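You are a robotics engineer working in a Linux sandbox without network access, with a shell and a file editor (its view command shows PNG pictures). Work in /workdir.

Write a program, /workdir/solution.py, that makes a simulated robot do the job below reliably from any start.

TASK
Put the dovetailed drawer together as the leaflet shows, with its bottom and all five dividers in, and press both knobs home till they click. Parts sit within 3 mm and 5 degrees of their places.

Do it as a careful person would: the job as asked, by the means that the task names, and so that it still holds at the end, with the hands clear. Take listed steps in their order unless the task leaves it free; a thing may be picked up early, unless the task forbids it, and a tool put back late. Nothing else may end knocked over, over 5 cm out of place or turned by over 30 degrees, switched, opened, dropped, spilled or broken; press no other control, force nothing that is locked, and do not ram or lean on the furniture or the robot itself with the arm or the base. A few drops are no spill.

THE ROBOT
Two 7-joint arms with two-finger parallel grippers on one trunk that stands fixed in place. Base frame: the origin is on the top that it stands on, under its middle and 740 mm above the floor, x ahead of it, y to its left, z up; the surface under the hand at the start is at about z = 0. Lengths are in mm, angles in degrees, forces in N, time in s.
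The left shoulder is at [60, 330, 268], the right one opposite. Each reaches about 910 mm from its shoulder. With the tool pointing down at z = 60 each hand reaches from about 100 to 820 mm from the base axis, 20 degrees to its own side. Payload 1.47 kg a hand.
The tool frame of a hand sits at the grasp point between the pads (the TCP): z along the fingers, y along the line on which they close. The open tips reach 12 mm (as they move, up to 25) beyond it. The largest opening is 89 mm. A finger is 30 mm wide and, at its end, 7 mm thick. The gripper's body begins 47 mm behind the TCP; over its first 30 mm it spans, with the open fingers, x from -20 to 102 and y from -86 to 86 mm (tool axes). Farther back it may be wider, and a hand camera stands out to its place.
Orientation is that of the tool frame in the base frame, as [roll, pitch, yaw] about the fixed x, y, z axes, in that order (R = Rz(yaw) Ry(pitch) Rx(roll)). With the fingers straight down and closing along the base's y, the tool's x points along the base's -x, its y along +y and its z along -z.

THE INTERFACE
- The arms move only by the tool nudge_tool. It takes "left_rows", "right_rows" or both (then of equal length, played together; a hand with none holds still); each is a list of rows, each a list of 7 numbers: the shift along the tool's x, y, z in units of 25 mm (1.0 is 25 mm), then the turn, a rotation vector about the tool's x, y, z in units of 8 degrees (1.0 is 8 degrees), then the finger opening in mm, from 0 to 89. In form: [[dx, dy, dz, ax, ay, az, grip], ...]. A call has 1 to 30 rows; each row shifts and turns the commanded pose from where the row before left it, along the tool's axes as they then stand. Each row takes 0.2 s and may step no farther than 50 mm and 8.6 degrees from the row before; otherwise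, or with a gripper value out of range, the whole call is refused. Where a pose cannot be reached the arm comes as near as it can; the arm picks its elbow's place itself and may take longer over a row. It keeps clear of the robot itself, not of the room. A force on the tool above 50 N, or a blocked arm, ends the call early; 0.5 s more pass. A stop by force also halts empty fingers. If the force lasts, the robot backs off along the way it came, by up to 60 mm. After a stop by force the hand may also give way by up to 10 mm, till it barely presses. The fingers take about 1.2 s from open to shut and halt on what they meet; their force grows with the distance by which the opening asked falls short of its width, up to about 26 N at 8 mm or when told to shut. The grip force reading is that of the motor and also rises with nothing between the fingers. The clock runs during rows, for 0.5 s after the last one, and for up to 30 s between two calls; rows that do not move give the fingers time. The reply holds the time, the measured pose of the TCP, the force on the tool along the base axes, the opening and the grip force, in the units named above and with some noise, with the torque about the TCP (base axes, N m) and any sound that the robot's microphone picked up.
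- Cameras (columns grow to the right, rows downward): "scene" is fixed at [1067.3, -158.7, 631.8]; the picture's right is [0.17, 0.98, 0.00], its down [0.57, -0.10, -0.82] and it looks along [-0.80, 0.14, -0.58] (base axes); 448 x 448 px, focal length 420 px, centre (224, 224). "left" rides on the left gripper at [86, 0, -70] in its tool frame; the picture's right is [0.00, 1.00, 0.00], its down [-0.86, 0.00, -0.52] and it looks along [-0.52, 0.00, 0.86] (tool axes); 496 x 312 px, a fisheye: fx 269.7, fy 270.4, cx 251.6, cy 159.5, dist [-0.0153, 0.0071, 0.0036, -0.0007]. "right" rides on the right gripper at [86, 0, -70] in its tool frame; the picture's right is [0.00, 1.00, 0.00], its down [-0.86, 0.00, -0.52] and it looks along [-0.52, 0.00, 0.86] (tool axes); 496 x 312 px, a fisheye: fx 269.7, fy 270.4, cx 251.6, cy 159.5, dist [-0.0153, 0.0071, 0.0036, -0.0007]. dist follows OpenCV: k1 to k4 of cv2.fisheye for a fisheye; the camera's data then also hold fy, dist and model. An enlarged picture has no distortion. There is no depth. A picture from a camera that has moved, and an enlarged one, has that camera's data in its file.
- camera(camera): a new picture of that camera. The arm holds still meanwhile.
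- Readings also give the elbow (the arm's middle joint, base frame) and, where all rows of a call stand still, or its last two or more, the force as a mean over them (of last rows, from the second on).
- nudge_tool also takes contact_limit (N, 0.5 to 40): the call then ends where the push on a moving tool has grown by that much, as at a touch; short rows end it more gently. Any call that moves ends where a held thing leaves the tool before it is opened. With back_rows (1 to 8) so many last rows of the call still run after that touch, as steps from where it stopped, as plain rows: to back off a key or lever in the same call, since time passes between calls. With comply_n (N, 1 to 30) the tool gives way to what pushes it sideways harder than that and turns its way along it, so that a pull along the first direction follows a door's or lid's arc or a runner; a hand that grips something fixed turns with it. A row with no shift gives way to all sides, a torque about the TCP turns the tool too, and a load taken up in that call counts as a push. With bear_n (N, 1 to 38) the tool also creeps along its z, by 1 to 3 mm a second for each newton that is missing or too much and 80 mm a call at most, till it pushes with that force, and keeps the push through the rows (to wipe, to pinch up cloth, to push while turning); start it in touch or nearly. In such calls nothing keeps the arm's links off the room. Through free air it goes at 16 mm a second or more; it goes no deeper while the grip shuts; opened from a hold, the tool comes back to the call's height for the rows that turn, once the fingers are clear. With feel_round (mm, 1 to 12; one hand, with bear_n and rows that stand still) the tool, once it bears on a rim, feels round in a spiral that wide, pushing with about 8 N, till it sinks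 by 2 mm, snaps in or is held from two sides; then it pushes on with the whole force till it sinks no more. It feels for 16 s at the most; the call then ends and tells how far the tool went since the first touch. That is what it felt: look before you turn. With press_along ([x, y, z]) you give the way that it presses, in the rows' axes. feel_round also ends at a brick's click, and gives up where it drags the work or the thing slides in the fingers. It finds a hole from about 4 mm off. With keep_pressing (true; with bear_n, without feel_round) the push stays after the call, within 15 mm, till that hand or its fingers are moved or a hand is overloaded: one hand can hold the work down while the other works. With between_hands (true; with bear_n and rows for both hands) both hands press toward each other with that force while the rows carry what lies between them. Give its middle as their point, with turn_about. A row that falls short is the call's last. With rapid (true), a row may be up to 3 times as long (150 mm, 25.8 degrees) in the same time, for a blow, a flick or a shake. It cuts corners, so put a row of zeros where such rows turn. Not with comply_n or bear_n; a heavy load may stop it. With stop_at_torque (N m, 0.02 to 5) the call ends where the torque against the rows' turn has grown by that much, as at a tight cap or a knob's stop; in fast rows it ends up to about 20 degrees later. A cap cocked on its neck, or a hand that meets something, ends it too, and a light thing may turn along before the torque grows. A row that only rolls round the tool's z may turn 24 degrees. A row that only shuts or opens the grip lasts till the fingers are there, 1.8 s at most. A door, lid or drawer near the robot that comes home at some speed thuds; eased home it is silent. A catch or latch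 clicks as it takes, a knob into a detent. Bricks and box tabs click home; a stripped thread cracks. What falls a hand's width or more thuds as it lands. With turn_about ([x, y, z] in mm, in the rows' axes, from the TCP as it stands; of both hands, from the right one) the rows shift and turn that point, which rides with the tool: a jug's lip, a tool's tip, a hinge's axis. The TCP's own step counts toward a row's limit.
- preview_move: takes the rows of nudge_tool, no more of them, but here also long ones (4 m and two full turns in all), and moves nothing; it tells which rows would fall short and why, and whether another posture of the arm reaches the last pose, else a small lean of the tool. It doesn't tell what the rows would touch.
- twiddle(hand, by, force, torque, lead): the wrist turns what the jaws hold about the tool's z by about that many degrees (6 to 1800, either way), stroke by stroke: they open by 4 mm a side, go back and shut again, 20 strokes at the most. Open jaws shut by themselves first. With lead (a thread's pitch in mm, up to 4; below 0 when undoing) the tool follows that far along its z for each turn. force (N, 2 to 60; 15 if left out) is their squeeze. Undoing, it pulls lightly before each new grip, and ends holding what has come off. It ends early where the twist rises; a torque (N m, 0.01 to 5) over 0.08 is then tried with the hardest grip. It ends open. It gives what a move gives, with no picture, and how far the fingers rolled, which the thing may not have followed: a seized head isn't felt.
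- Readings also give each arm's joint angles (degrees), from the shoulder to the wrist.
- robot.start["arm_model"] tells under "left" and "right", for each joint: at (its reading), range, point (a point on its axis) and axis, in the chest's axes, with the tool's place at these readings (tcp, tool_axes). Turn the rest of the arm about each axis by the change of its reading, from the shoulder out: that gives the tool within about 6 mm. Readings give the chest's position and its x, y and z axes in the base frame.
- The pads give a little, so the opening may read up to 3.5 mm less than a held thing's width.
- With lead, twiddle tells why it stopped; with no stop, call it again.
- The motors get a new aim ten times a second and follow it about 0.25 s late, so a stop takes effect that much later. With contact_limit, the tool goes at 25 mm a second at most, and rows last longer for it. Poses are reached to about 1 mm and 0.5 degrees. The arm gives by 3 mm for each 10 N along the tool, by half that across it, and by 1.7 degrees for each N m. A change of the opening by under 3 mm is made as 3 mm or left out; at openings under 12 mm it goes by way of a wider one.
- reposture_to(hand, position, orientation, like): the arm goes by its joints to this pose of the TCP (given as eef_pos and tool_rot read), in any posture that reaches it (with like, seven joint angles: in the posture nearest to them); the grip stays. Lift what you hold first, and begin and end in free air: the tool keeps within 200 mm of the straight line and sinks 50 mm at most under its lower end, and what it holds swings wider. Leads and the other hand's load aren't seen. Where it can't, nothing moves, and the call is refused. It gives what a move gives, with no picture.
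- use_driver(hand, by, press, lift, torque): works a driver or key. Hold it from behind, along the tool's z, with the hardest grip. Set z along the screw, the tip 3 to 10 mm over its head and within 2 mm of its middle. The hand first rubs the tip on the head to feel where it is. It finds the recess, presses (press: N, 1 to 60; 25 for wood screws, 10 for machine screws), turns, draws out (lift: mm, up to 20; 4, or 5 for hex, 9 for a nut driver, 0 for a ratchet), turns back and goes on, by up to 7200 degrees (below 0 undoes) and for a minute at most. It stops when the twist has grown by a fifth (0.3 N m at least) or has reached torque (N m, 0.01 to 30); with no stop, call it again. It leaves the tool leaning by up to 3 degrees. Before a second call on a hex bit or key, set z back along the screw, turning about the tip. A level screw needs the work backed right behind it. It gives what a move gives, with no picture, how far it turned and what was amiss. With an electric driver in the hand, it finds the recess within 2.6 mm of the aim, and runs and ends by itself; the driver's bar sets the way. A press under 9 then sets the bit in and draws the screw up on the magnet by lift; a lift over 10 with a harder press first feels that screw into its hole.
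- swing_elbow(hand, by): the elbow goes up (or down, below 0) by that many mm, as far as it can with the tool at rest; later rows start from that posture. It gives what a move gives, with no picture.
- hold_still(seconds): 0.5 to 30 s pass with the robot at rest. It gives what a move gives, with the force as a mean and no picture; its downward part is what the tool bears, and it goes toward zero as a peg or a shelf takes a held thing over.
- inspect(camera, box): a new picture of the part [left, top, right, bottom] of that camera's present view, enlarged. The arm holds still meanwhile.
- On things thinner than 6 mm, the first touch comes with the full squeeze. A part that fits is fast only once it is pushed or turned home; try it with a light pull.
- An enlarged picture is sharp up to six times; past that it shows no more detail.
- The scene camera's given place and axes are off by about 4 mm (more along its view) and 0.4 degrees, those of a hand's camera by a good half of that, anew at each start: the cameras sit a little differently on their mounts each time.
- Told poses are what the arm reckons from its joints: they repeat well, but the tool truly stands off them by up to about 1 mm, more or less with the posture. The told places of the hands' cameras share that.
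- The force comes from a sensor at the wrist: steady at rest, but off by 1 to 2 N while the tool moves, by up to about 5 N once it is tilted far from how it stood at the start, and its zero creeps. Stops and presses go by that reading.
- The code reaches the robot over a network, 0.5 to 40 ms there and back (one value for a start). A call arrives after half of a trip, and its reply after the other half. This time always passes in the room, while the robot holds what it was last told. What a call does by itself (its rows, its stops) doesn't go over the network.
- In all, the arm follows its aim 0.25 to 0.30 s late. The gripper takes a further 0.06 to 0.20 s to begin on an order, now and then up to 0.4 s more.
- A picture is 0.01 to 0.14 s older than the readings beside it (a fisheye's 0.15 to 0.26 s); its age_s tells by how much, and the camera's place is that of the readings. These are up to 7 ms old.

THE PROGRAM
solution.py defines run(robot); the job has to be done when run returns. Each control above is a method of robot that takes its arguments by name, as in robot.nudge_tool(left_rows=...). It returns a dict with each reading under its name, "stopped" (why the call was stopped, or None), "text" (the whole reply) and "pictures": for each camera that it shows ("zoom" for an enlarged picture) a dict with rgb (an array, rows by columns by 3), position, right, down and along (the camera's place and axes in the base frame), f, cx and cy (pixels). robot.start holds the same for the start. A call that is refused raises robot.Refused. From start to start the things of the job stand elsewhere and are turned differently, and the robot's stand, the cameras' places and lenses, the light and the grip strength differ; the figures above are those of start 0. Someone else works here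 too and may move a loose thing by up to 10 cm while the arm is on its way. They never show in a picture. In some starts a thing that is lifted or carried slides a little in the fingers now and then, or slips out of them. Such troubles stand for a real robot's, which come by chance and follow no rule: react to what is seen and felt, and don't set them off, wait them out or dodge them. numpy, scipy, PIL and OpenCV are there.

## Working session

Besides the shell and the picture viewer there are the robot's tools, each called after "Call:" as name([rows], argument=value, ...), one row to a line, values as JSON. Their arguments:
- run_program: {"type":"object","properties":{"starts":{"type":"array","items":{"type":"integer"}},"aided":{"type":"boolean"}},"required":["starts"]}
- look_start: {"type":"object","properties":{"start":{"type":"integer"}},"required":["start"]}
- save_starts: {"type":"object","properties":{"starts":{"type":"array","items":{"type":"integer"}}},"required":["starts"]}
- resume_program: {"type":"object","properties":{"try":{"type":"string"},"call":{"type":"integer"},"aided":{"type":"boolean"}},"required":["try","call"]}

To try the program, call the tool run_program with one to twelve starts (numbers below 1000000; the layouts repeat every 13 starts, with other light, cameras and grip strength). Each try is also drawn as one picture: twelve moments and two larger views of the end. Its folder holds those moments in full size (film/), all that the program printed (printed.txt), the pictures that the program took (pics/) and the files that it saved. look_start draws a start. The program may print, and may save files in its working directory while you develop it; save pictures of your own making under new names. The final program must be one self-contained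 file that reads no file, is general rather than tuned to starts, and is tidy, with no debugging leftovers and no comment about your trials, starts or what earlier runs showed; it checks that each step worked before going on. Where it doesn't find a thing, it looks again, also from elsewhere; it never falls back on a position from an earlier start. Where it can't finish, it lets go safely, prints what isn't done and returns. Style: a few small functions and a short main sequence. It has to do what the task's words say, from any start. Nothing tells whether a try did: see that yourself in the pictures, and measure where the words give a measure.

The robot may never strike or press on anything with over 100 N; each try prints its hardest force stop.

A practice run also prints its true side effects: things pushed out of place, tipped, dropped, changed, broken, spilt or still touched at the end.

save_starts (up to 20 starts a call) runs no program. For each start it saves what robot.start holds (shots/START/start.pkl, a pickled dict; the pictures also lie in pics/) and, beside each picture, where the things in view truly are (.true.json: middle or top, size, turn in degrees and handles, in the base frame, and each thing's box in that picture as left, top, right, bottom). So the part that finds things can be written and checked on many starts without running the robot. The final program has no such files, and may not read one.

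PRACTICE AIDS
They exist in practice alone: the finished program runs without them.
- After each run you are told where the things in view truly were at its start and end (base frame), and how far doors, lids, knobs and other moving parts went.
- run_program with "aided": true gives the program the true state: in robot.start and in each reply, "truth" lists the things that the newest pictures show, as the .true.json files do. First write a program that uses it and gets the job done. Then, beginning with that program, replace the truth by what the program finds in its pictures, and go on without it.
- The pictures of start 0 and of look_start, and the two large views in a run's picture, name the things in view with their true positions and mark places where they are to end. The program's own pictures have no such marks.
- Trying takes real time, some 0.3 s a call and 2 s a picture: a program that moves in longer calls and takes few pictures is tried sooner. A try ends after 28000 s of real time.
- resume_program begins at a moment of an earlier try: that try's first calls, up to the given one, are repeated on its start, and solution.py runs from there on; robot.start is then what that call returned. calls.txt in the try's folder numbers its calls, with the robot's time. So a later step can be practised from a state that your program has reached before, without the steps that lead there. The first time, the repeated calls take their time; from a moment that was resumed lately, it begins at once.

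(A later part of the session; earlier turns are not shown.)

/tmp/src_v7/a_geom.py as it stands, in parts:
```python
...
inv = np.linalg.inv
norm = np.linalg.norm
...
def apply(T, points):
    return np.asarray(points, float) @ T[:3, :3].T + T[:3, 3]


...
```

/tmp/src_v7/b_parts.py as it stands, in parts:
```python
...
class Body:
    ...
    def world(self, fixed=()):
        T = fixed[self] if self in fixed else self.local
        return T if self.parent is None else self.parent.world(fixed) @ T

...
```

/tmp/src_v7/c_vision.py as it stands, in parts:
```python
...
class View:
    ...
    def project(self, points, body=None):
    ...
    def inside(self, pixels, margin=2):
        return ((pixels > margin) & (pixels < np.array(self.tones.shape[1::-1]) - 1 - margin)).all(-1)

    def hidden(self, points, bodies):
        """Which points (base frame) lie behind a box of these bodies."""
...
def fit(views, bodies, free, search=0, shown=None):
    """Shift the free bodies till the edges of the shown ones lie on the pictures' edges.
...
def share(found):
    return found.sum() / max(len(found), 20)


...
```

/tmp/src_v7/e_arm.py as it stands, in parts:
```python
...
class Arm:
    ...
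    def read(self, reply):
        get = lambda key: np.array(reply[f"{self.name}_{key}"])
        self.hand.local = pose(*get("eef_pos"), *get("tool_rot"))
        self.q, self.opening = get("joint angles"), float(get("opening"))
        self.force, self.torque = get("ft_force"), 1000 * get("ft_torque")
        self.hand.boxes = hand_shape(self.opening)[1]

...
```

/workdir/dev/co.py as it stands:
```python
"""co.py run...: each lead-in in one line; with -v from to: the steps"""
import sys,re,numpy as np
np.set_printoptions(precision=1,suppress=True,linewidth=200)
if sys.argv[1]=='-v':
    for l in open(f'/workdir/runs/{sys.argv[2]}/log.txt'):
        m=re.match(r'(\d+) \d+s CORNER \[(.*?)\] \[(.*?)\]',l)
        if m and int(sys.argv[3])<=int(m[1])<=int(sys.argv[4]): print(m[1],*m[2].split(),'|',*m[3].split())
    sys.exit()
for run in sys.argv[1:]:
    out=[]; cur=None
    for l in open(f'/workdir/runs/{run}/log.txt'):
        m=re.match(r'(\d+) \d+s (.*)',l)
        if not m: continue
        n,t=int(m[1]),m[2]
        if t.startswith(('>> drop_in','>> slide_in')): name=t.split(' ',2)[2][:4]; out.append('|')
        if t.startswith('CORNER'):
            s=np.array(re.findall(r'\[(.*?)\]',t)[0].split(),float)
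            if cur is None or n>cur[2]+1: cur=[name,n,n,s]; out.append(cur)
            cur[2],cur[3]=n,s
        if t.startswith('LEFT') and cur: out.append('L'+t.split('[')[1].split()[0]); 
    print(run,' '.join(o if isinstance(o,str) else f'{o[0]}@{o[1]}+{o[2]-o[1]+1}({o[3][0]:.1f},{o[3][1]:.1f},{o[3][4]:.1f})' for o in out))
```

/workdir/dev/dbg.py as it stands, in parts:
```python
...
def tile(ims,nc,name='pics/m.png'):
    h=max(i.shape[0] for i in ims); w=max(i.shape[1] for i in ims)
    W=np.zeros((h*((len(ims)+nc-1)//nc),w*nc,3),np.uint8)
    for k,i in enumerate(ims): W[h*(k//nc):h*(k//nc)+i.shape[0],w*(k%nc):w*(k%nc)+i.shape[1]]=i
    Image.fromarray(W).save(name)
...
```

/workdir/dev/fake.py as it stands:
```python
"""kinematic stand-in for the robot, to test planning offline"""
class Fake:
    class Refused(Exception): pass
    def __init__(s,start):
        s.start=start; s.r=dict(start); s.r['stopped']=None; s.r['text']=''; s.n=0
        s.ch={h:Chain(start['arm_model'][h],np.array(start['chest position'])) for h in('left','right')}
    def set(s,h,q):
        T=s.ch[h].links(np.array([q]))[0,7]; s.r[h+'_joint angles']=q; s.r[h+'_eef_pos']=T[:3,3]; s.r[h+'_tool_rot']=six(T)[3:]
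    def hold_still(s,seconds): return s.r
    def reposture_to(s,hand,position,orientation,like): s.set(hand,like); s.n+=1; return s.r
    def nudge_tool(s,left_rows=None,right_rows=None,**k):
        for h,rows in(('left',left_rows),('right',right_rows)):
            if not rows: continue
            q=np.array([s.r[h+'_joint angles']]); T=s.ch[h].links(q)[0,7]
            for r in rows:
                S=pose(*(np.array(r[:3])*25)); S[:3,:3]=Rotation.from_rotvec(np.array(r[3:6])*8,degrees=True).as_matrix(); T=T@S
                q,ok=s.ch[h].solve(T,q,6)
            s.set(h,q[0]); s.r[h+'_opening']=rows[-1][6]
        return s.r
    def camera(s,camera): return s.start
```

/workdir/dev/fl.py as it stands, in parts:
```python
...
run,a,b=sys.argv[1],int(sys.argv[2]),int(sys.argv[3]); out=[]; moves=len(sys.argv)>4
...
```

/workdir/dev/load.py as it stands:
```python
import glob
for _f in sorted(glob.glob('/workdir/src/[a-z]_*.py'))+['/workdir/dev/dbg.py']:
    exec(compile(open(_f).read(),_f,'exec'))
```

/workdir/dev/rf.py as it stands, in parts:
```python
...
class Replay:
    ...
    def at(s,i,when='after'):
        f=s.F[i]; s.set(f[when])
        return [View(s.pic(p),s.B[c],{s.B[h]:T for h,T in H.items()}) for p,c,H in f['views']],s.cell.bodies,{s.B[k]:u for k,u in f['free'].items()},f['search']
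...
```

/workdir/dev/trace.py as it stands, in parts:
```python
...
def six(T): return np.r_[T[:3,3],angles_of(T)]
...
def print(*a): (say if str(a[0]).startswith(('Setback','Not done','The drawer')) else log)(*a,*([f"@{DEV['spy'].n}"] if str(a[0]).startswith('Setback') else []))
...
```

View /workdir/pics/m.png

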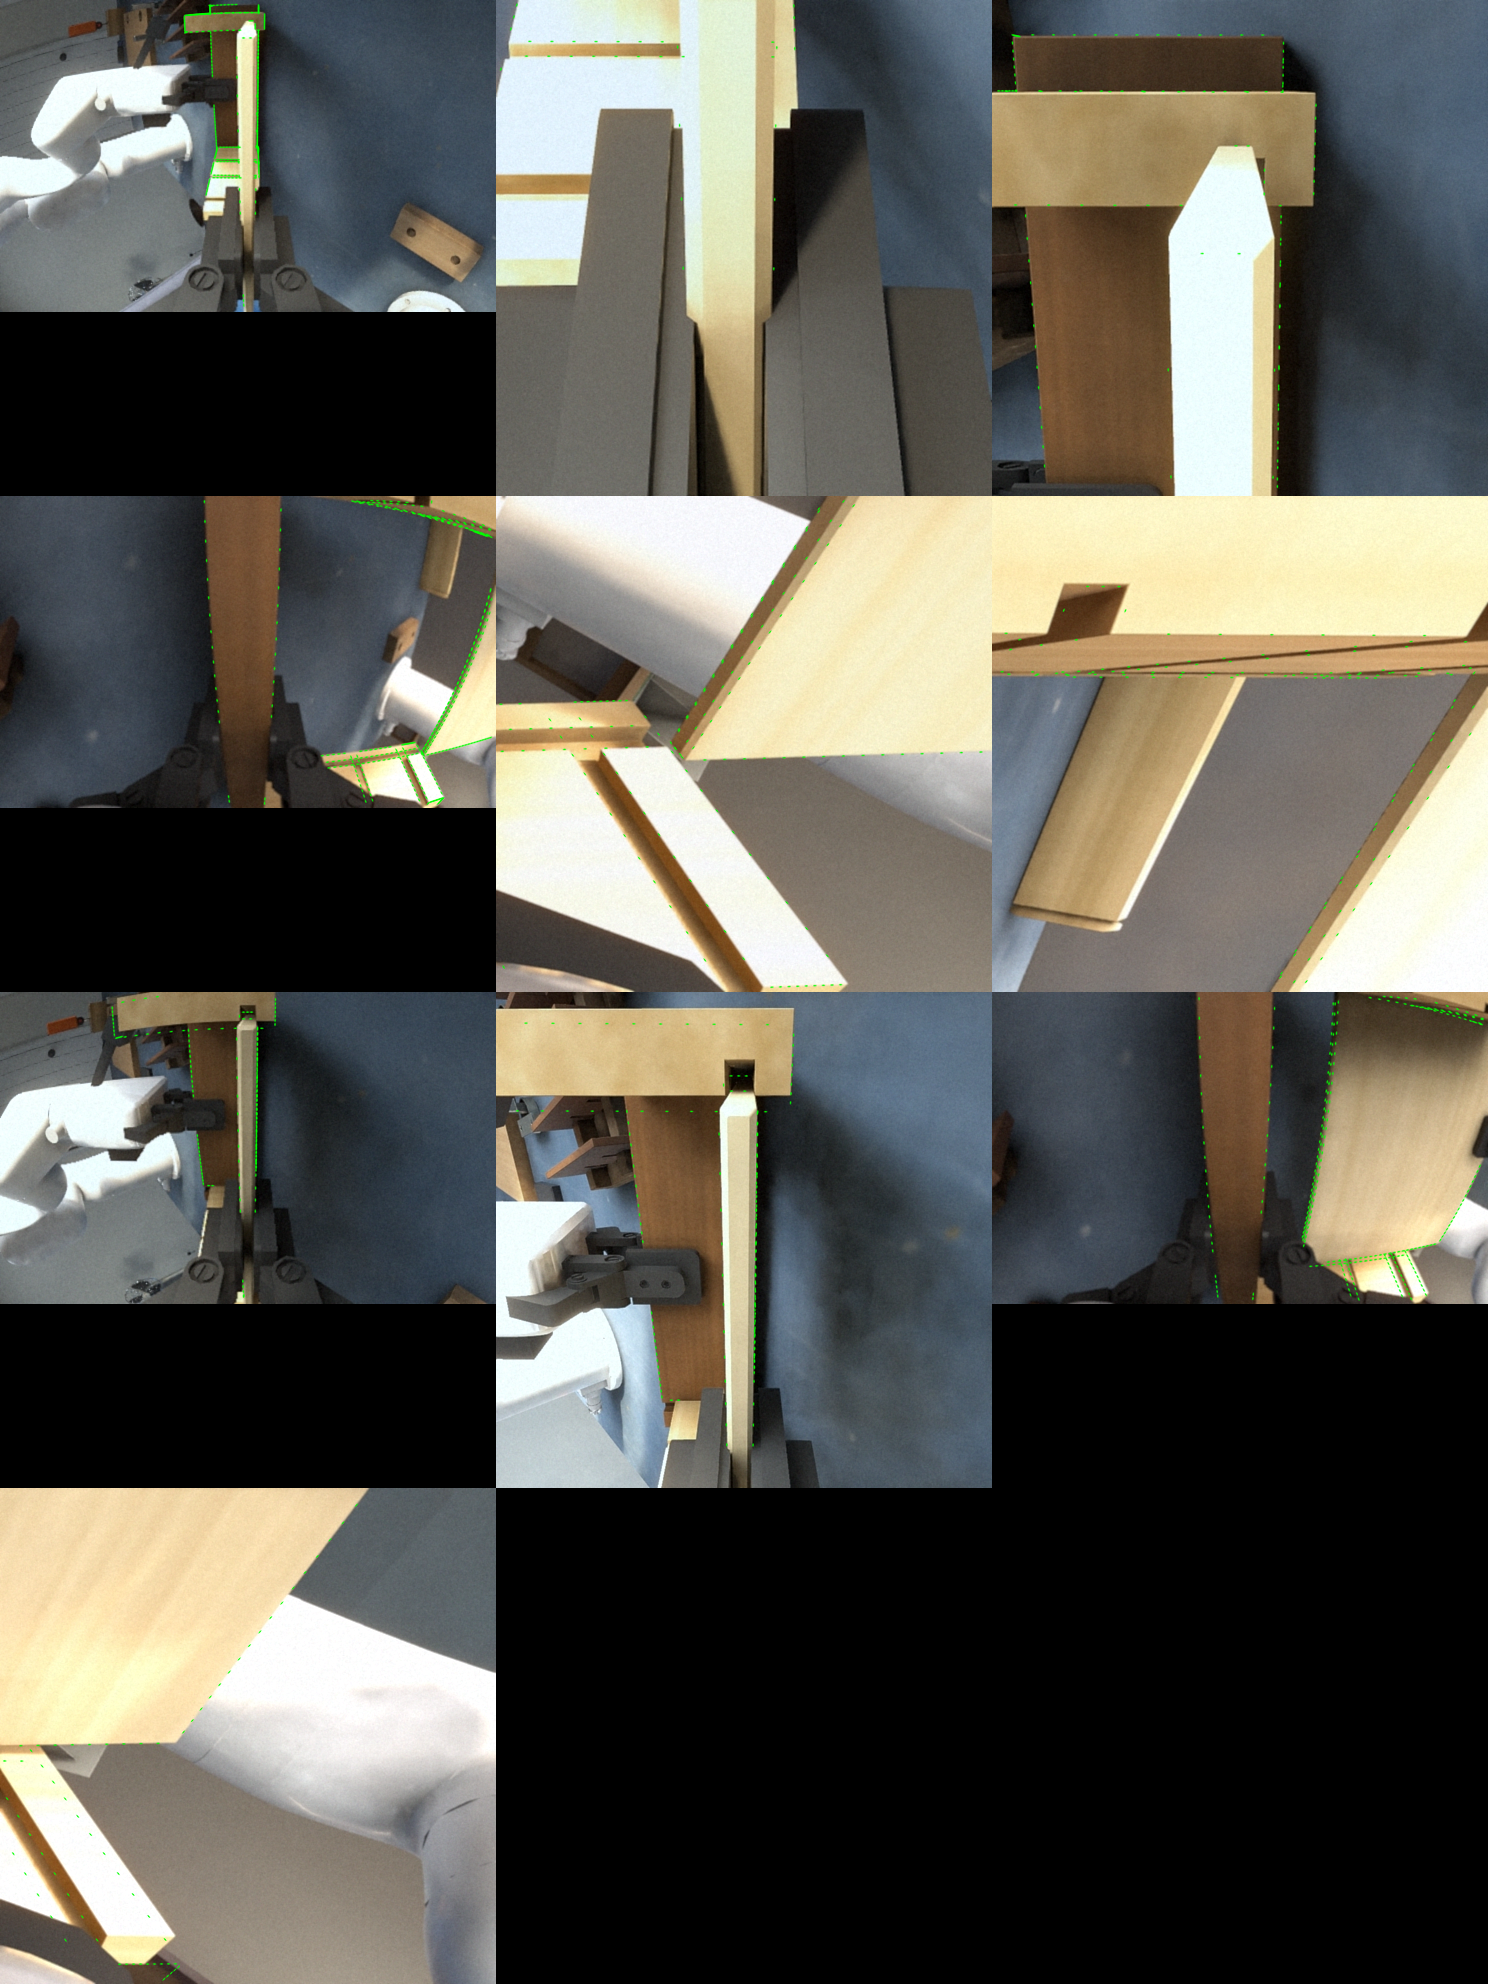

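```bash
cd /workdir; python3 dev/rf.py 034_start69 39; ls runs/034_start69/film; python3 dev/fl.py 034_start69 494 503 m | cut -c1-220; python3 dev/fl.py 034_start69 770 856 | cut -c1-220; grep -n "^49[3] \|^502 " runs/034_start69/log.txt | grep FIT | cut -c1-420
```

```text
00_0s.png
01_49s.png
02_87s.png
03_193s.png
04_302s.png
05_468s.png
06_644s.png
07_879s.png
08_1088s.png
09_1337s.png
10_1566s.png
11_1895s.png
494 nudge r n16 pos [284.9 -126.6 126.2] rot [-128 0.1 -0.2] F [0.4 -0.8 0.7] o 4.8 
494 FEEL 38.1 35.3 [0.4 -0.8 0.7]
495 nudge r n30 lim5 pos [285 -115.5 118.1] rot [-128.2 0.2 -0.1] F [0.5 0.1 0.4] o 4.8 @ 14 (right hand): TOUCH
502 F39/5v fro .74[-0.2 0.8 -1]-0.6/129 ls .19[2.8 -8.2 2.4]-6.3/39 rs .56[-0.9 3.3 4.7]0.3/39 bot .93[1.2 -0.8 3]0.2/39
502 LEFT bottom [24.3 19.6] 13.5
503 nudge r n16 pos [285.2 -114.3 117.2] rot [-128 0.2 -0.1] F [1.1 -2.6 0.5] o 4.8 
503 FEEL 21.8 21.1 [1.1 -2.6 0.5]
771 F53/6v fro .96[-1.1 -0.5 -0.4]-0.0/130 ls .86[0.3 0.8 -0]-0.3/38 rs .92[-1.2 1.4 -0.1]0.5/38 bot .95[-1.3 -1.6 2.6]-0.6/38
781 F54/6v fro .98[-0.7 -0.2 -0.4]-0.1/130 ls .92[-0.1 0.5 0.1]-0.2/38 rs .88[-1 1.1 -0.2]0.5/38 bot .91[-0.6 -1.3 2.2]-0.1/38
847 F55/5v fro .95[0.4 -0.6 -0.6]0.2/130 ls .39[0.3 -0.6 3.8]-0.1/38 rs .34[-1.8 -1.6 2]-1.0/38 bot .97[0.2 -0.4 1.9]0.2/38
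847 LEFT bottom [4.4 2.7] 4.3
855 F56/1v fro .97[-0.6 1.1 0.7]-0.3 ls .87[0.8 -0.1 0.7]-0.8 rs .85[0.3 0.5 0.7]-0.4 bot .97[1.6 0.7 -0.4]-0.3
855 >> drop_in back
855 >> pick right back
490:493 613s FIT#38 4 views; drawer: moved [ 0.   1.2 -0.6 -0.2 -0.2 -0.7]; witness: moved [ 1.9 -0.8 -0.4 -0.2  0.2 -0.3]; left side: moved [ 0.  -0.  -0.  -0.1  0.1  3.2]; right side: moved [ 0.   0.  -0.1  0.1 -0.3 -2. ]; bottom: moved [ 2.6  0.  -0.6 -0.3 -0.5  0. ];
499:502 622s FIT#39 5 views; drawer: moved [ 0.4 -0.1  0.2  0.   0.2 -0. ]; witness: moved [-0.2  0.7  0.3  0.1 -0.   0.1]; left side: moved [-0.  -0.  -0.   0.1  0.3 -0.9]; right side: moved [ 0.  -0.  -0.3  0.   0.7 -0.6]; bottom: moved [-0.6 -0.1  0.2 -0.   0.2  0.1];
```

View /workdir/pics/m.png

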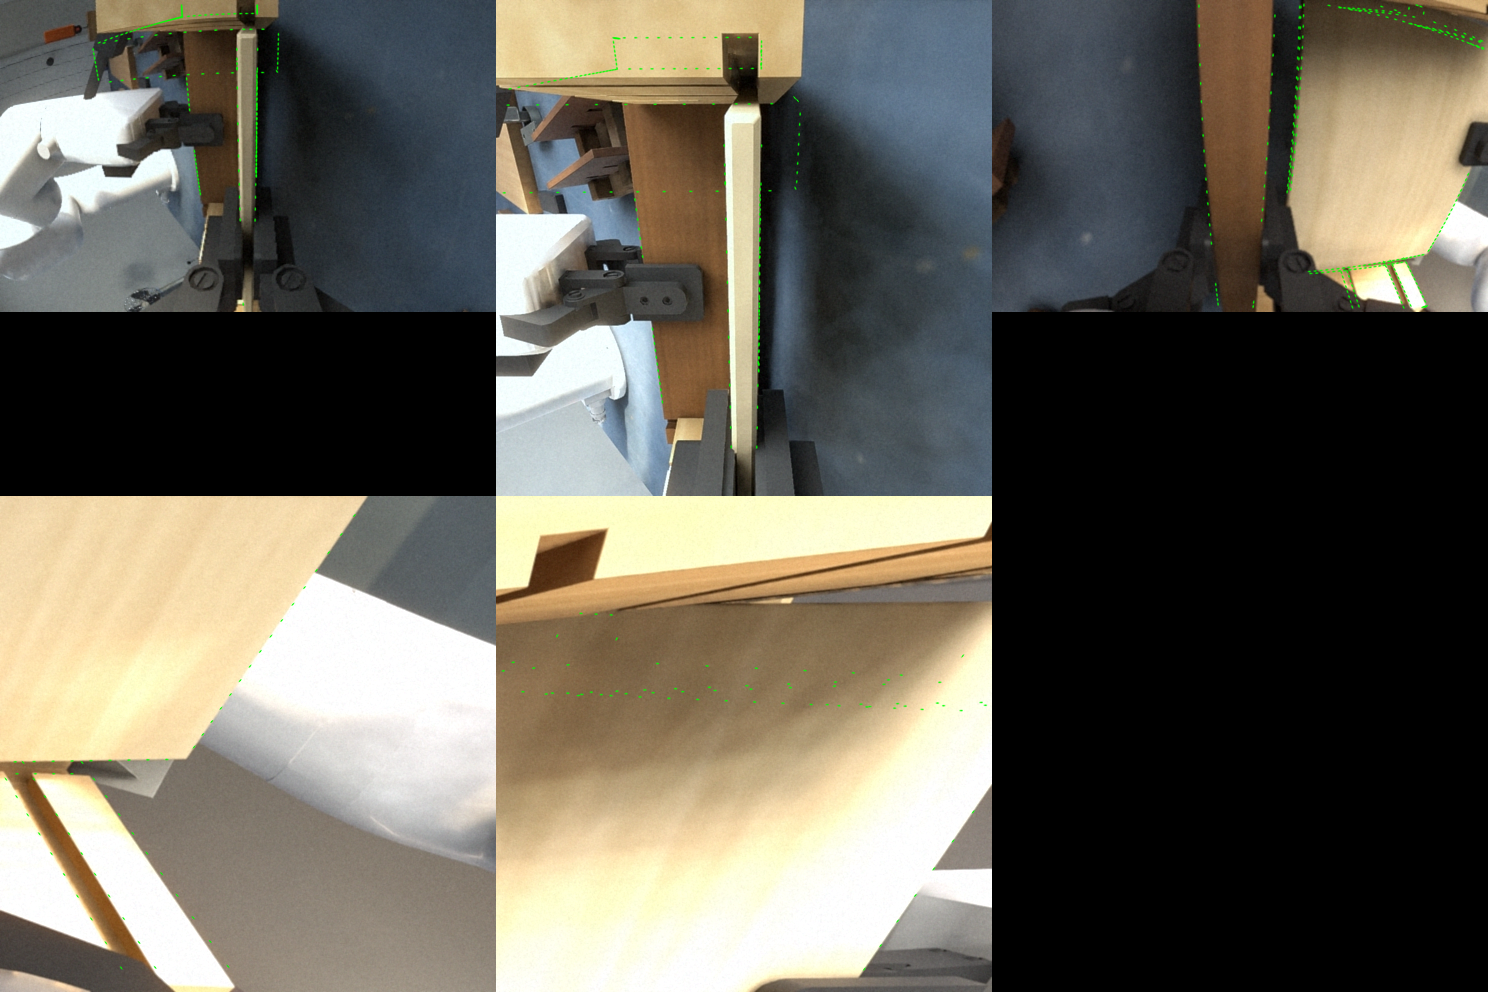

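```bash
cd /workdir; cat > /tmp/t.py <<'EOF'
import sys; sys.argv=['x']; __name__='m'
exec(open('/workdir/dev/rf.py').read())
np.set_printoptions(precision=1,suppress=True)
R=Replay('034_start69'); ims=[]
for i in (36,37,53,54):
    V,B,free,_=R.at(i); k=R.kit; b=k.bottom
    print(i,'flip',(inv(k.drawer.world())@b.world())[0,0].round(1))
    for s in k.sides:
        F=s.world()@inv(s.seat); c=apply(inv(F)@b.world(),[(-96.5,0,0),(96.5,0,0)]); c=c[np.argmin(c[:,0]*np.sign(-s.seat[0,3]))]
        print('  ',s.name,'corner in side frame',c,'side dev',six(inv(s.seat)@s.local))
    v=V[2]; im=v.picture['rgb'].copy(); s=k.sides[0]
    for body,pts,col in ((s,[(76,-7,7.1),(76,-1,7.1),(76,-1,12.8),(76,-7,12.8),(76,-7,0),(76,7,0)],(255,0,0)),(b,[(x,y,1.1) for x in(-96.5,96.5) for y in(-2.5,2.5)],(0,0,255))):
        for p in v.project(apply(body.world(),pts)): cv2.circle(im,tuple(int(x) for x in p.round()),2,col,-1)
    ims.append(cv2.resize(im[60:260,150:350],None,fx=2,fy=2))
Image.fromarray(np.hstack(ims)).save('/workdir/pics/m.png')
EOF
python3 /tmp/t.py; python3 dev/fl.py 034_start69 416 436 m | cut -c1-150;  python3 dev/co.py -v 034_start69 784 800
```

```text
36 flip -1.0
   left side corner in side frame [-97.2 161.6   9.3] side dev [-0.3 -0.1 -2.5 -0.2  1.5 -0.1]
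   right side corner in side frame [ 97.4 162.3   8.6] side dev [-0.2  0.6 -1.8  0.2  1.   0.5]
37 flip -1.0
   left side corner in side frame [-97.8 149.6  10. ] side dev [-0.3  0.1 -2.5 -0.1  1.4  0.1]
   right side corner in side frame [ 96.7 150.6   9.6] side dev [-0.2  0.8 -2.5  0.2  0.9  0.6]
53 flip -1.0
   left side corner in side frame [-96.5 161.1  10.9] side dev [-0.3 -0.1 -2.4 -0.   1.5 -0. ]
   right side corner in side frame [ 98.2 162.3   9.5] side dev [-0.2  0.7 -2.6  0.3  1.   0.5]
54 flip -1.0
   left side corner in side frame [-97.5 149.2   9.8] side dev [-0.3  0.1 -2.6  0.1  1.2  0. ]
   right side corner in side frame [ 97.  150.1  10.4] side dev [-0.2  0.8 -2.7  0.3  0.7  0.6]
416 nudge r n1 pos [283.7 -214.9 200.3] rot [-127.9 0 -0.1] F [0.1 -0.5 0.6] o 4.8 
417 nudge r n1 pos [283.7 -215.2 199.8] rot [-127.9 0 -0.1] F [0.2 -0.3 0.6] o 4.8 
418 nudge r n1 pos [283.7 -215.2 199.8] rot [-127.9 0 -0.1] F [0 -0.5 0.6] o 4.8 
426 F37/6v fro .99[-0.6 -0.8 -0.1]-0.2/129 ls .92[0.3 0.3 -0.3]-0.4/38 rs .90[-1.1 0.9 -0.5]0.4/38 bot .91[-0.9 -1 2.7]-0.1/38
427 nudge r n1 pos [283.7 -215.2 199.9] rot [-127.9 0 -0.1] F [0 -0.5 0.9] o 4.8 
428 nudge r n1 pos [283.7 -215.2 199.9] rot [-127.9 0 -0.1] F [0 -0.5 0.8] o 4.8 
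429 nudge r n1 pos [283.7 -215.2 199.9] rot [-127.9 0 -0.1] F [-0.2 -0.4 0.6] o 4.8 
430 nudge r n3 pos [283.7 -215.2 199.9] rot [-127.9 0 -0.1] F [0.2 -0.7 0.7] o 4.8 
431 nudge r n4 pos [281.5 -214.3 199.3] rot [-127.9 0 -0.1] F [0 -0.3 0.7] o 4.8 
432 nudge r n4 pos [282.2 -213.6 199] rot [-127.6 0.3 0.4] F [0.2 -0.3 0.6] o 4.8 
433 nudge r n4 pos [282.9 -213.4 199] rot [-127.9 0.6 0.8] F [0.2 -0.9 0.5] o 4.8 
434 nudge r n4 pos [283.7 -213.3 199.1] rot [-128 0.5 0.7] F [-0.1 -1.7 1] o 4.8 
435 nudge r n4 pos [283.9 -213.7 198.3] rot [-127.9 0.5 0.7] F [-0.2 -1.5 1.4] o 4.8 
436 nudge r n4 pos [284.1 -214.1 197.5] rot [-127.8 0.5 0.7] F [-0.1 -1.5 1.9] o 4.8 
784 2.2 0. -1. 2.2 0. 0. | 0.1 0.1 0. 0.1 0.1 -0.5
785 2.2 0. -2. 2.2 0. 0. | 0.2 0.2 0.4 0.2 0.1 -0.6
786 2.2 0. -3. 2.2 0. 0. | 0. 0.1 0.6 0. 0.1 -0.2
787 2.2 0. -4. 2.2 0. 0. | 0.2 0.2 1.1 0.2 0.2 -0.5
788 2.2 0. -5. 2.2 0. 0. | 0.2 0.2 3.4 0.2 0.1 -0.4
789 2.3 0.6 -4.5 2.3 0.6 0. | 0.2 0.1 3.2 0.2 0.1 -0.3
790 2.4 1.2 -4. 2.4 1.2 0. | 0.1 -0.1 1.6 0.1 0.1 -0.5
791 2.5 1.8 -4. 2.5 1.8 0. | 0.1 -0. 1.4 0.1 0.1 -0.6
792 2.5 1.8 -5. 2.5 1.8 0. | 0.3 -0.4 4.2 0.3 0.1 -0.7
793 2.6 2.4 -4.5 2.6 2.4 0. | 0.3 -0.5 4. 0.3 -0. -0.6
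794 2.7 3. -4. 2.7 3. 0. | 0.2 0.2 0.5 0.2 0.1 -0.6
795 2.7 3. -5. 2.7 3. 0. | 0.3 -0. 1. 0.3 0. -1.1
796 2.7 3. -6. 2.7 3. 0. | 0.3 -0.2 0.8 0.3 -0.1 -1.1
797 2.7 3. -7. 2.7 3. 0. | 0.3 0. 0.8 0.3 0.1 -1.
798 2.7 3. -8. 2.7 3. 0. | 0.3 0.2 0.8 0.3 0.1 -1.2
799 2.7 3. -9. 2.7 3. 0. | 0.4 0.1 1.1 0.4 0.1 -1.5
800 2.7 3. -10. 2.7 3. 0. | 0.3 0.5 1. 0.3 0.2 -1.1
```

View /workdir/pics/m.png

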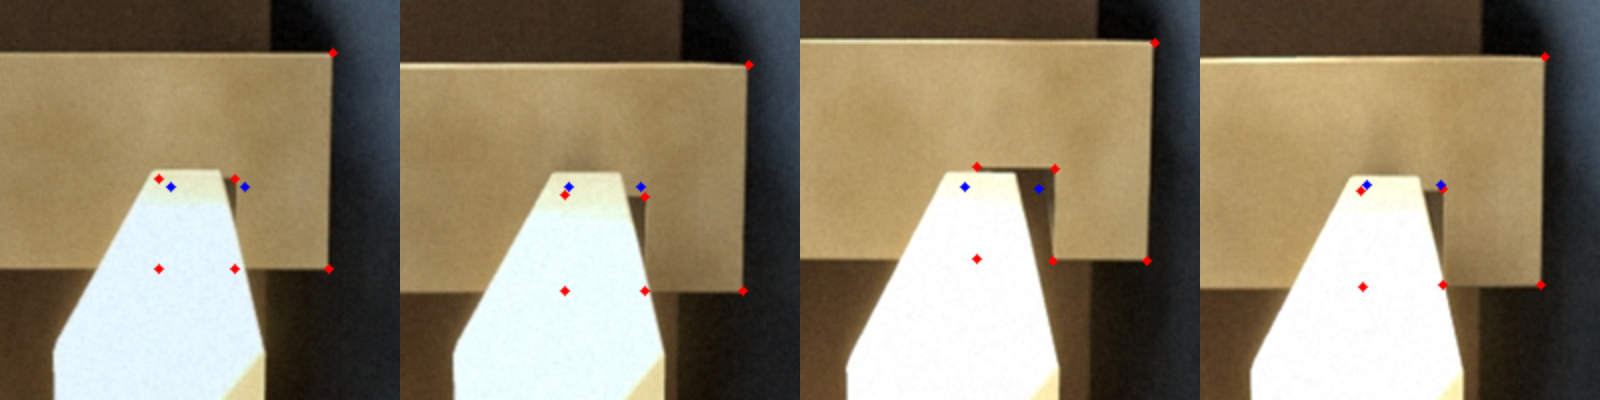

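```bash
cd /workdir; cat src/c_vision.py; cat dev/dbg.py
```

```text
# ---------------------------------------------------------------- seeing

def camera_pose(picture):
    T = pose(*picture["position"])
    T[:3, :3] = Rotation.from_matrix(np.transpose([picture[k] for k in ("right", "down", "along")])).as_matrix()
    return T


class View:
    """A picture, with the camera that took it and the poses that the hands had."""

    def __init__(self, picture, camera, hands):
        self.picture, self.camera, self.hands = picture, camera, hands
        r, g, b = np.log(cv2.GaussianBlur(picture["rgb"].astype(np.float32), (0, 0), 0.7) + 25).transpose(2, 0, 1)
        self.tones = np.dstack([(r + 2 * g + b) / 4, 1.3 * (r - b)])

    def prepare(self, bodies, balls):
        """Make a wide view fit for searching: note the table's colour and mask the robot's own body."""
        r, _, b = np.log(cv2.GaussianBlur(self.picture["rgb"].astype(np.float32), (0, 0), 0.8) + 8).transpose(2, 0, 1)
        self.redness, own = r - b, self.covered(bodies, 3).astype(np.uint8)
        for centre, radius in balls:
            seen = apply(self.frame(), centre)
            if seen[2] > radius:
                size = self.picture["f"] * np.arcsin(radius / norm(seen))
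                cv2.circle(own, self.project([centre])[0].astype(int).tolist(), int(size), 1, -1)
        self.own = own > 0
        counts, edges = np.histogram(self.redness[~self.own], 50, (-0.55, -0.05))
        self.camera.table_tones.append(edges[np.argmax(ndimage.gaussian_filter1d(counts, 3, mode="constant"))])
        return self

    def warmth(self):
        """How much redder than the table top each pixel is; NaN where the robot itself is in the way."""
        return np.where(self.own, np.nan, self.redness - np.median(self.camera.table_tones))

    def covered(self, bodies, margin):
        """The pixels that the boxes of these bodies cover, grown by a margin (mm)."""
        mask, corners = np.zeros(self.tones.shape[:2], np.uint8), np.indices((2, 2, 2)).reshape(3, -1).T
        for body in bodies:
            for low, high in body.boxes + np.array([[-margin], [margin]]):
                long = np.arange(3) == np.argmax(high - low)
                for k in range(6):
                    piece = low + np.where(long, (corners + k) / 6, corners) * (high - low)
                    if apply(self.frame(body), piece)[:, 2].min() > 5:
                        cv2.fillConvexPoly(mask, cv2.convexHull(np.rint(self.project(piece, body)).astype(np.int32)), 1)
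        return mask > 0

    def frame(self, body=None):
        """From the body's axes, or the base's, to the camera's."""
        T = inv(self.camera.world(self.hands))
        return T if body is None else T @ body.world(self.hands)

    def project(self, points, body=None):
        p, (x, y, z) = self.picture, apply(self.frame(body), points).T
        if p.get("model") == "fisheye":
            radius = np.hypot(x, y) + 1e-9
            angle = np.arctan2(radius, z)
            scale = angle * np.polyval([*p["dist"][::-1], 1], np.minimum(angle, 1.3) ** 2) / radius
        else:
            scale = 1 / np.maximum(z, 1e-3)
        return np.stack([p["f"] * x * scale + p["cx"] - 0.5, p.get("fy", p["f"]) * y * scale + p["cy"] - 0.5], -1)

    def inside(self, pixels, margin=2):
        return ((pixels > margin) & (pixels < np.array(self.tones.shape[1::-1]) - 1 - margin)).all(-1)

    def hidden(self, points, bodies):
        """Which points (base frame) lie behind a box of these bodies."""
        eye, behind = self.camera.world(self.hands)[:3, 3], np.zeros(len(points), bool)
        for body in bodies:
            T = inv(body.world(self.hands))
            start = apply(T, eye)
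            ray = apply(T, points) - start + 1e-9
            for low, high in body.boxes:
                t = (np.array([low + 0.3, high - 0.3])[:, None] - start) / ray
                behind |= np.maximum(t.min(0).max(1), 0) < np.minimum(t.max(0).min(1), 1)
        return behind


def sample(image, pixels, border=cv2.BORDER_REPLICATE):
    return cv2.remap(image, pixels.astype(np.float32), None, cv2.INTER_LINEAR, borderMode=border)


class Trace:
    """The visible edge points of one body in one view, and the contrast found across each of them."""

    OFFSETS = np.linspace(-1, 1, 61)

    def __init__(self, view, body, bodies, reach):
        self.view, self.body = view, body
        eye = inv(view.frame(body))[:3, 3]
        points, tangents = body.outline(eye)
        pixels = view.project(points, body)
        along = view.project(points + tangents, body) - pixels
        per_mm = view.picture["f"] / norm(points - eye, axis=1)
        keep = view.inside(pixels, 4) & (norm(along, axis=1) > 0.15 * per_mm)
        keep[keep] = ~view.hidden(apply(body.world(view.hands), points[keep]), bodies)
        self.points, self.pixels, self.per_mm = points[keep], pixels[keep], per_mm[keep]
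        self.along = along[keep] / norm(along[keep], axis=1)[:, None]
        self.across = self.along[:, ::-1] * (1, -1)
        self.span = np.maximum(reach * self.per_mm, 2.5)

    def contrast(self):
        line = self.pixels[:, None] + (self.span[:, None] * self.OFFSETS)[..., None] * self.across[:, None]
        step = (np.maximum(self.span / 30, 0.7)[:, None] * self.across)[:, None]
        change = sum(sample(self.view.tones, line + side + step) - sample(self.view.tones, line + side - step)
                     for side in (self.along[:, None], -self.along[:, None]))
        return norm(change, axis=2) * self.view.inside(line)

    def shift(self):
        """How far the points now lie from where they were traced, in spans."""
        return ((self.view.project(self.points, self.body) - self.pixels) * self.across).sum(1) / self.span


def vote(contrast, slopes, start):
    """The step of the unknowns that lays the most points on edges, by a random search."""
    moving = slopes.any(1)
    if not moving.any():
        return 0
    rng, rows, slopes = np.random.default_rng(0), np.arange(moving.sum()), slopes[moving]
    worth = np.pad(contrast[moving] / (contrast[moving] + 0.25), ((0, 0), (1, 1)))
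    best = np.zeros(len(start))
    for spread in (1.5, 1, 1, 0.3):
        shape = (700, len(start))
        steps = best + rng.normal(size=shape) * spread * 0.1 ** rng.integers(0, 3, shape)
        steps[0] = best
        cells = np.clip(np.rint(steps @ slopes.T * 30).astype(int) + 31, 0, 62)
        best = steps[np.argmax(worth[rows, cells].mean(1) - 0.004 * ((steps + start) ** 2).sum(1))]
    return best


def settle(contrast, slopes, start, span, per_mm):
    """The step of the unknowns that best lays the points on the nearest strong edges."""
    peak = np.argmax(contrast[:, 1:-1] * (contrast[:, 1:-1] >= np.maximum(contrast[:, 2:], contrast[:, :-2]))
                     * np.exp(-Trace.OFFSETS[1:-1] ** 2 * 1.5), 1) + 1
    strength, found = contrast[np.arange(len(peak)), peak], Trace.OFFSETS[peak] * span
    slopes, step = slopes * span[:, None], np.zeros(len(start))
    noise = np.hypot(0.5, 0.15 * per_mm)
    for width in (4, 2, 1.5, 1.5):
        weight = strength ** 2 / (strength ** 2 + 0.02) / (1 + ((found - slopes @ step) / noise / width) ** 2) ** 2
        pull = slopes.T * weight / noise ** 2 / 4
        step = np.linalg.solve(pull @ slopes + np.eye(len(start)), pull @ found - start)
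    return step, (strength > 0.1) & (abs(found - slopes @ step) < 2 * noise)


def fit(views, bodies, free, search=0, shown=None):
    """Shift the free bodies till the edges of the shown ones lie on the pictures' edges.

    free gives for each body how unsure its six coordinates are; search is how far (mm) to look first.
    Returns for each shown body which of its visible edge points were found.
    """
    shown = shown or [b for b in bodies if any(b.rides(f) for f in free) and len(b.points)]
    origin = {b: b.local for b in free}
    unsure = np.array(list(free.values()), float)

    def place(x):
        moves = unsure.copy()
        moves[unsure > 0] *= x
        for body, move in zip(free, moves):
            body.local = origin[body] @ inv(body.pivot) @ pose(*move) @ body.pivot

    x = np.zeros((unsure > 0).sum())
    for reach in ([search, search, search / 3] if search else []) + [2, 1.2, 0.8]:
        traces = [t for t in (Trace(v, b, bodies, reach) for v in views for b in shown) if len(t.points)]
        if not traces:
            return {b: np.zeros(0, bool) for b in shown}
        contrast, slopes = np.vstack([t.contrast() for t in traces]), []
        for nudge in 0.05 * np.eye(len(x)):
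            place(x + nudge)
            slopes.append(np.hstack([t.shift() for t in traces]) / 0.05)
        if reach > 2:
            for mine in (np.nonzero(unsure)[0] == k for k in range(len(free))):
                x[mine] += vote(contrast, np.transpose(slopes)[:, mine], x[mine])
        else:
            step, found = settle(contrast, np.transpose(slopes), x, np.hstack([t.span for t in traces]),
                                 np.hstack([t.per_mm for t in traces]))
            x = x + step
        place(x)
    owner = np.hstack([[shown.index(t.body)] * len(t.points) for t in traces])
    return {b: found[owner == i] for i, b in enumerate(shown)}


def share(found):
    return found.sum() / max(len(found), 20)


def weight(found):
    """The evidence for a fit: the edge points found against those missed."""
    return (found - 0.45).sum()


def untwist(views, bodies, part):
    """Find a part that has turned far between the fingers."""
    best, start = (0.7, part.local), part.local
    for angle in (7, -7, 14, -14, 21, -21, 28, -28, 35, -35, 42, -42):
        part.local = start @ inv(part.pivot) @ pose(ry=angle) @ part.pivot
        best = max(best, (share(fit(views, bodies, {part: (3, 1, 3, 0.3, 3, 0.3)}, 8)[part]), part.local), key=lambda b: b[0])
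    part.local = best[1]


def refit(views, bodies, free, search, held=None, keys=()):
    """Fit, and search farther where a key body is seen badly. Returns the share of each body's edges that was found."""
    before, found = [b.local for b in free], fit(views, bodies, free, search)
    poor = [b for b in found if b in (keys or free) and len(found[b]) > 20 and share(found[b]) < 0.7]
    if poor:
        first = [b.local for b in free]
        for body, local in zip(free, before):
            body.local = local
        if held in poor:
            untwist(views, bodies, held)
        fit(views, bodies, {b: np.multiply(free[b], 3 if any(p.rides(b) for p in poor) else 1) for b in free}, 12)
        second = fit(views, bodies, free, 3)
        if sum(map(weight, second.values())) > sum(map(weight, found.values())) + 10:
            found = second
        else:
            for body, local in zip(free, first):
                body.local = local
    return {b: share(found[b]) for b in found}


"""development helpers (not part of the final program)"""
import pickle, sys, glob
from PIL import Image
np.set_printoptions(precision=2, suppress=True, linewidth=170)
def overlay(view, bodies, shown=None, k=2):
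    im=cv2.resize(view.picture['rgb'],None,fx=k,fy=k,interpolation=cv2.INTER_CUBIC).copy()
    for b in shown or bodies:
        if not b.size: continue
        t=Trace(view,b,bodies,1)
        for p,a in zip(t.pixels,t.along):
            q=(p+0.5)*k-0.5
            cv2.line(im,tuple(np.rint((q-a*1.2)*16).astype(int)),tuple(np.rint((q+a*1.2)*16).astype(int)),(0,255,0),1,cv2.LINE_AA,4)
    return im
def tile(ims,nc,name='pics/m.png'):
    h=max(i.shape[0] for i in ims); w=max(i.shape[1] for i in ims)
    W=np.zeros((h*((len(ims)+nc-1)//nc),w*nc,3),np.uint8)
    for k,i in enumerate(ims): W[h*(k//nc):h*(k//nc)+i.shape[0],w*(k%nc):w*(k%nc)+i.shape[1]]=i
    Image.fromarray(W).save(name)
def six(T): return np.r_[T[:3,3],angles_of(T)]
def true_pose(t):
    c=t['centre']; n=t['name']; yaw=t['yaw']+(90 if 'side' in n else 0)
    return pose(c[0],c[1],t['foot_top_z'][0],rz=yaw)
```

```bash
cd /workdir; for d in runs/029_start* runs/033_start60 runs/034_start69; do echo $d $(grep -c "slide_in" $d/log.txt) $(grep -m1 -n "LEFT bottom" $d/log.txt | cut -c1-70); done; cat > /tmp/t.py <<'EOF'
import sys; sys.argv=['x']; __name__='m'
exec(open('/workdir/dev/rf.py').read())
np.set_printoptions(precision=1,suppress=True)
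src=open('/workdir/src/c_vision.py').read()
rows=[]
for run in sorted(glob.glob('/workdir/runs/029_start*'))[:6]+['/workdir/runs/033_start60','/workdir/runs/034_start69']:
    try: R=Replay(os.path.basename(run))
    except Exception as e: print(run,e); continue
    k=R.kit; b=k.bottom; ib=R.B.index(b); best=None
    for i,f in enumerate(R.F):
        if ib in f['free'] and R.B.index(k.drawer) in f['free'] and not f['search']:
            best=i
        elif best is not None and f['search']: break
    if best is None: continue
    ims=[]
    for thr in ('0.15','0.03'):
        exec(src.replace('0.15 * per_mm)\n        keep[keep]',thr+' * per_mm)\n        keep[keep]'))
        V,B,free,_=R.at(best,'before')
        for _ in range(2): r=fit(V,B,free,0)
        out=[]
        for s in k.sides:
            F=s.world()@inv(s.seat); c=apply(inv(F)@b.world(),[(-96.5,0,0),(96.5,0,0)]); out.append(c[np.argmin(c[:,0]*np.sign(-s.seat[0,3]))])
        print(run[-11:],best,thr,*out,share(r[b]))
        v=V[2] if V[2].camera is V[0].camera and norm(V[2].picture['along']-V[0].picture['along'])<norm(V[1].picture['along']-V[0].picture['along'])+9 else V[1]
        cs=apply(b.world(),[(-96.5,0,0),(96.5,0,0)]); c=cs[np.argmin(norm(cs-V[0].picture['position'],axis=1))]
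        v=min(V[1:3],key=lambda v:norm(v.project([c])[0]-248))
        im=cv2.resize(v.picture['rgb'],None,fx=2,fy=2,interpolation=cv2.INTER_CUBIC); s=min(k.sides,key=lambda s:norm(s.world()[:3,3]-c)); y=7*(-1 if s is k.sides[0] else 1)
        for body,pts,col in ((s,[(76,y,7.1),(76,y/7,7.1),(76,y/7,12.8),(76,y,12.8),(76,y,0),(76,-y,0)],(255,0,0)),(b,[(x,y,z) for x in(-96.5,96.5) for y in(-2.5,2.5) for z in (1.1,143)],(0,0,255))):
            for p in v.project(apply(body.world(V[0].hands),pts)): cv2.circle(im,tuple(int(x) for x in (p*2+0.5).round()),3,col,-1)
        x,y=np.clip((v.project([c])[0]*2).astype(int),(100,60),(890,730)); ims.append(im[y-60:y+260,x-100:x+100])
    rows.append(np.vstack(ims))
Image.fromarray(np.hstack(rows)).save('/workdir/pics/m.png')
EOF
python3 /tmp/t.py
```

```text
runs/029_start45 4 566:509 711s LEFT bottom [148.2 131.3] 18.0
runs/029_start46 0
runs/029_start47 2 425:458 641s LEFT bottom [ 1.4 -0.8] 2.2
runs/029_start48 3 581:643 1020s LEFT bottom [-0.9 0.3] 2.7
runs/029_start49 4 424:461 664s LEFT bottom [ 0.3 -0.4] 1.9
runs/029_start50 2 422:475 688s LEFT bottom [2.6 1.4] 2.2
runs/029_start51 4 433:482 689s LEFT bottom [-0.9 0.3] 2.1
runs/029_start52 4
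runs/029_start53 2 649:598 806s LEFT bottom [ 0.2 -0.1] 1.0
runs/029_start54 2 497:521 718s LEFT bottom [1.7 1. ] 0.7
runs/029_start55 2 542:530 717s LEFT bottom [-1.3 1.4] 3.2
runs/029_start56 2 662:644 858s LEFT bottom [2.1 1.7] 1.8
runs/033_start60 5 451:464 598s LEFT bottom [2.5 4.7] 3.0
runs/034_start69 3 495:493 613s LEFT bottom [40.8 35.6] 12.7
029_start45 49 0.15 [-97.5 147.6   9.9] [ 95.7 149.2  10.2] 0.8354037267080745
029_start45 49 0.03 [-93.4 143.8  12.6] [100.  146.6  11.5] 0.8796296296296297
029_start47 29 0.15 [-96.9 148.6   8.9] [ 96.9 148.8   9.8] 0.9093655589123867
029_start47 29 0.03 [-97.2 148.9   9.4] [ 96.7 148.3  10.2] 0.9095238095238095
029_start48 47 0.15 [-95.8 148.8  10.2] [ 96.  148.9   9.9] 0.914572864321608
029_start48 47 0.03 [-95.6 148.7  10.2] [ 96.2 148.7   9.9] 0.9174107142857143
029_start49 45 0.15 [-97.4 146.9  10.6] [ 96.3 148.4  11.1] 0.9578651685393258
029_start49 45 0.03 [-97.  146.4  10.6] [ 96.7 148.6  10.9] 0.9521739130434783
029_start50 31 0.15 [-97.2 148.    9.4] [ 96.7 148.    9.6] 0.8923512747875354
029_start50 31 0.03 [-96.7 148.    9.3] [ 97.4 148.5   9.2] 0.9285714285714286
033_start60 27 0.15 [-96.9 149.9  10.2] [ 96.4 150.4  10.9] 0.8529411764705882
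033_start60 27 0.03 [-96.7 150.7  10.4] [ 96.6 150.6  10.8] 0.8831460674157303
034_start69 37 0.15 [-97.8 149.8   9.9] [ 96.8 150.7   9.5] 0.917981072555205
034_start69 37 0.03 [-97.6 148.8  10.8] [ 96.8 150.4   9.7] 0.9280742459396751
```

View /workdir/pics/m.png

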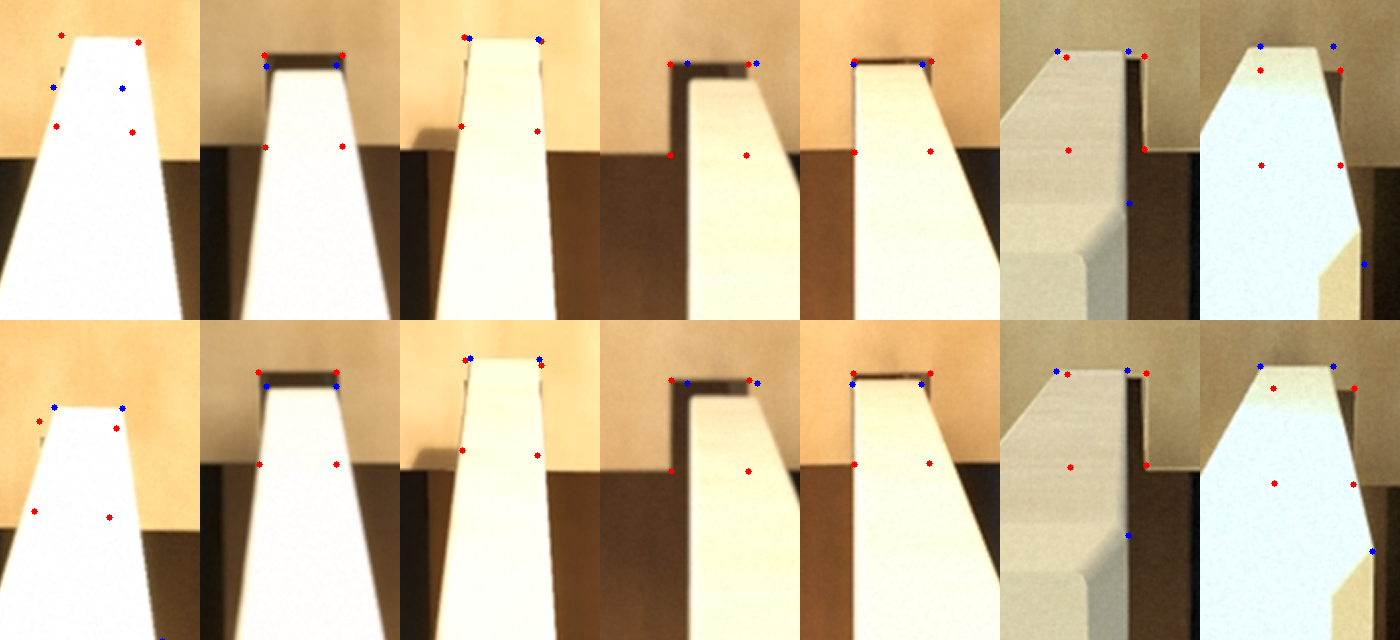

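```bash
cd /workdir; cat > /tmp/t.py <<'EOF'
import sys; sys.argv=['x']; __name__='m'
exec(open('/workdir/dev/rf.py').read())
ims=[]
for run,fits in (('034_start69',(28,29,31,32,37)),('033_start60',(27,))):
    R=Replay(run); b=R.kit.bottom
    for i in fits:
        V,B,free,_=R.at(i)
        if b not in free: continue
        for v in V:
            if v.picture.get('model')=='fisheye': continue
            for x in (-96.5,96.5):
                for z in (0,143):
                    p=apply(b.world(v.hands),[(x,0,z)]); q=v.project(p)[0]
                    if v.inside(q[None],50)[0] and not v.hidden(apply(b.world(v.hands),[(x*1.03,0,z*1.06-4)]),B)[0]:
                        u,w=q.astype(int); im=cv2.resize(v.picture['rgb'][w-50:w+50,u-50:u+50],None,fx=2.4,fy=2.4,interpolation=cv2.INTER_CUBIC).copy()
                        cv2.putText(im,f'{run[-2:]} f{i} z{z}',(4,16),0,0.6,(255,0,0),2); ims.append(im)
tile(ims[:18],6)
EOF
python3 /tmp/t.py
```

```text
(no output)
```

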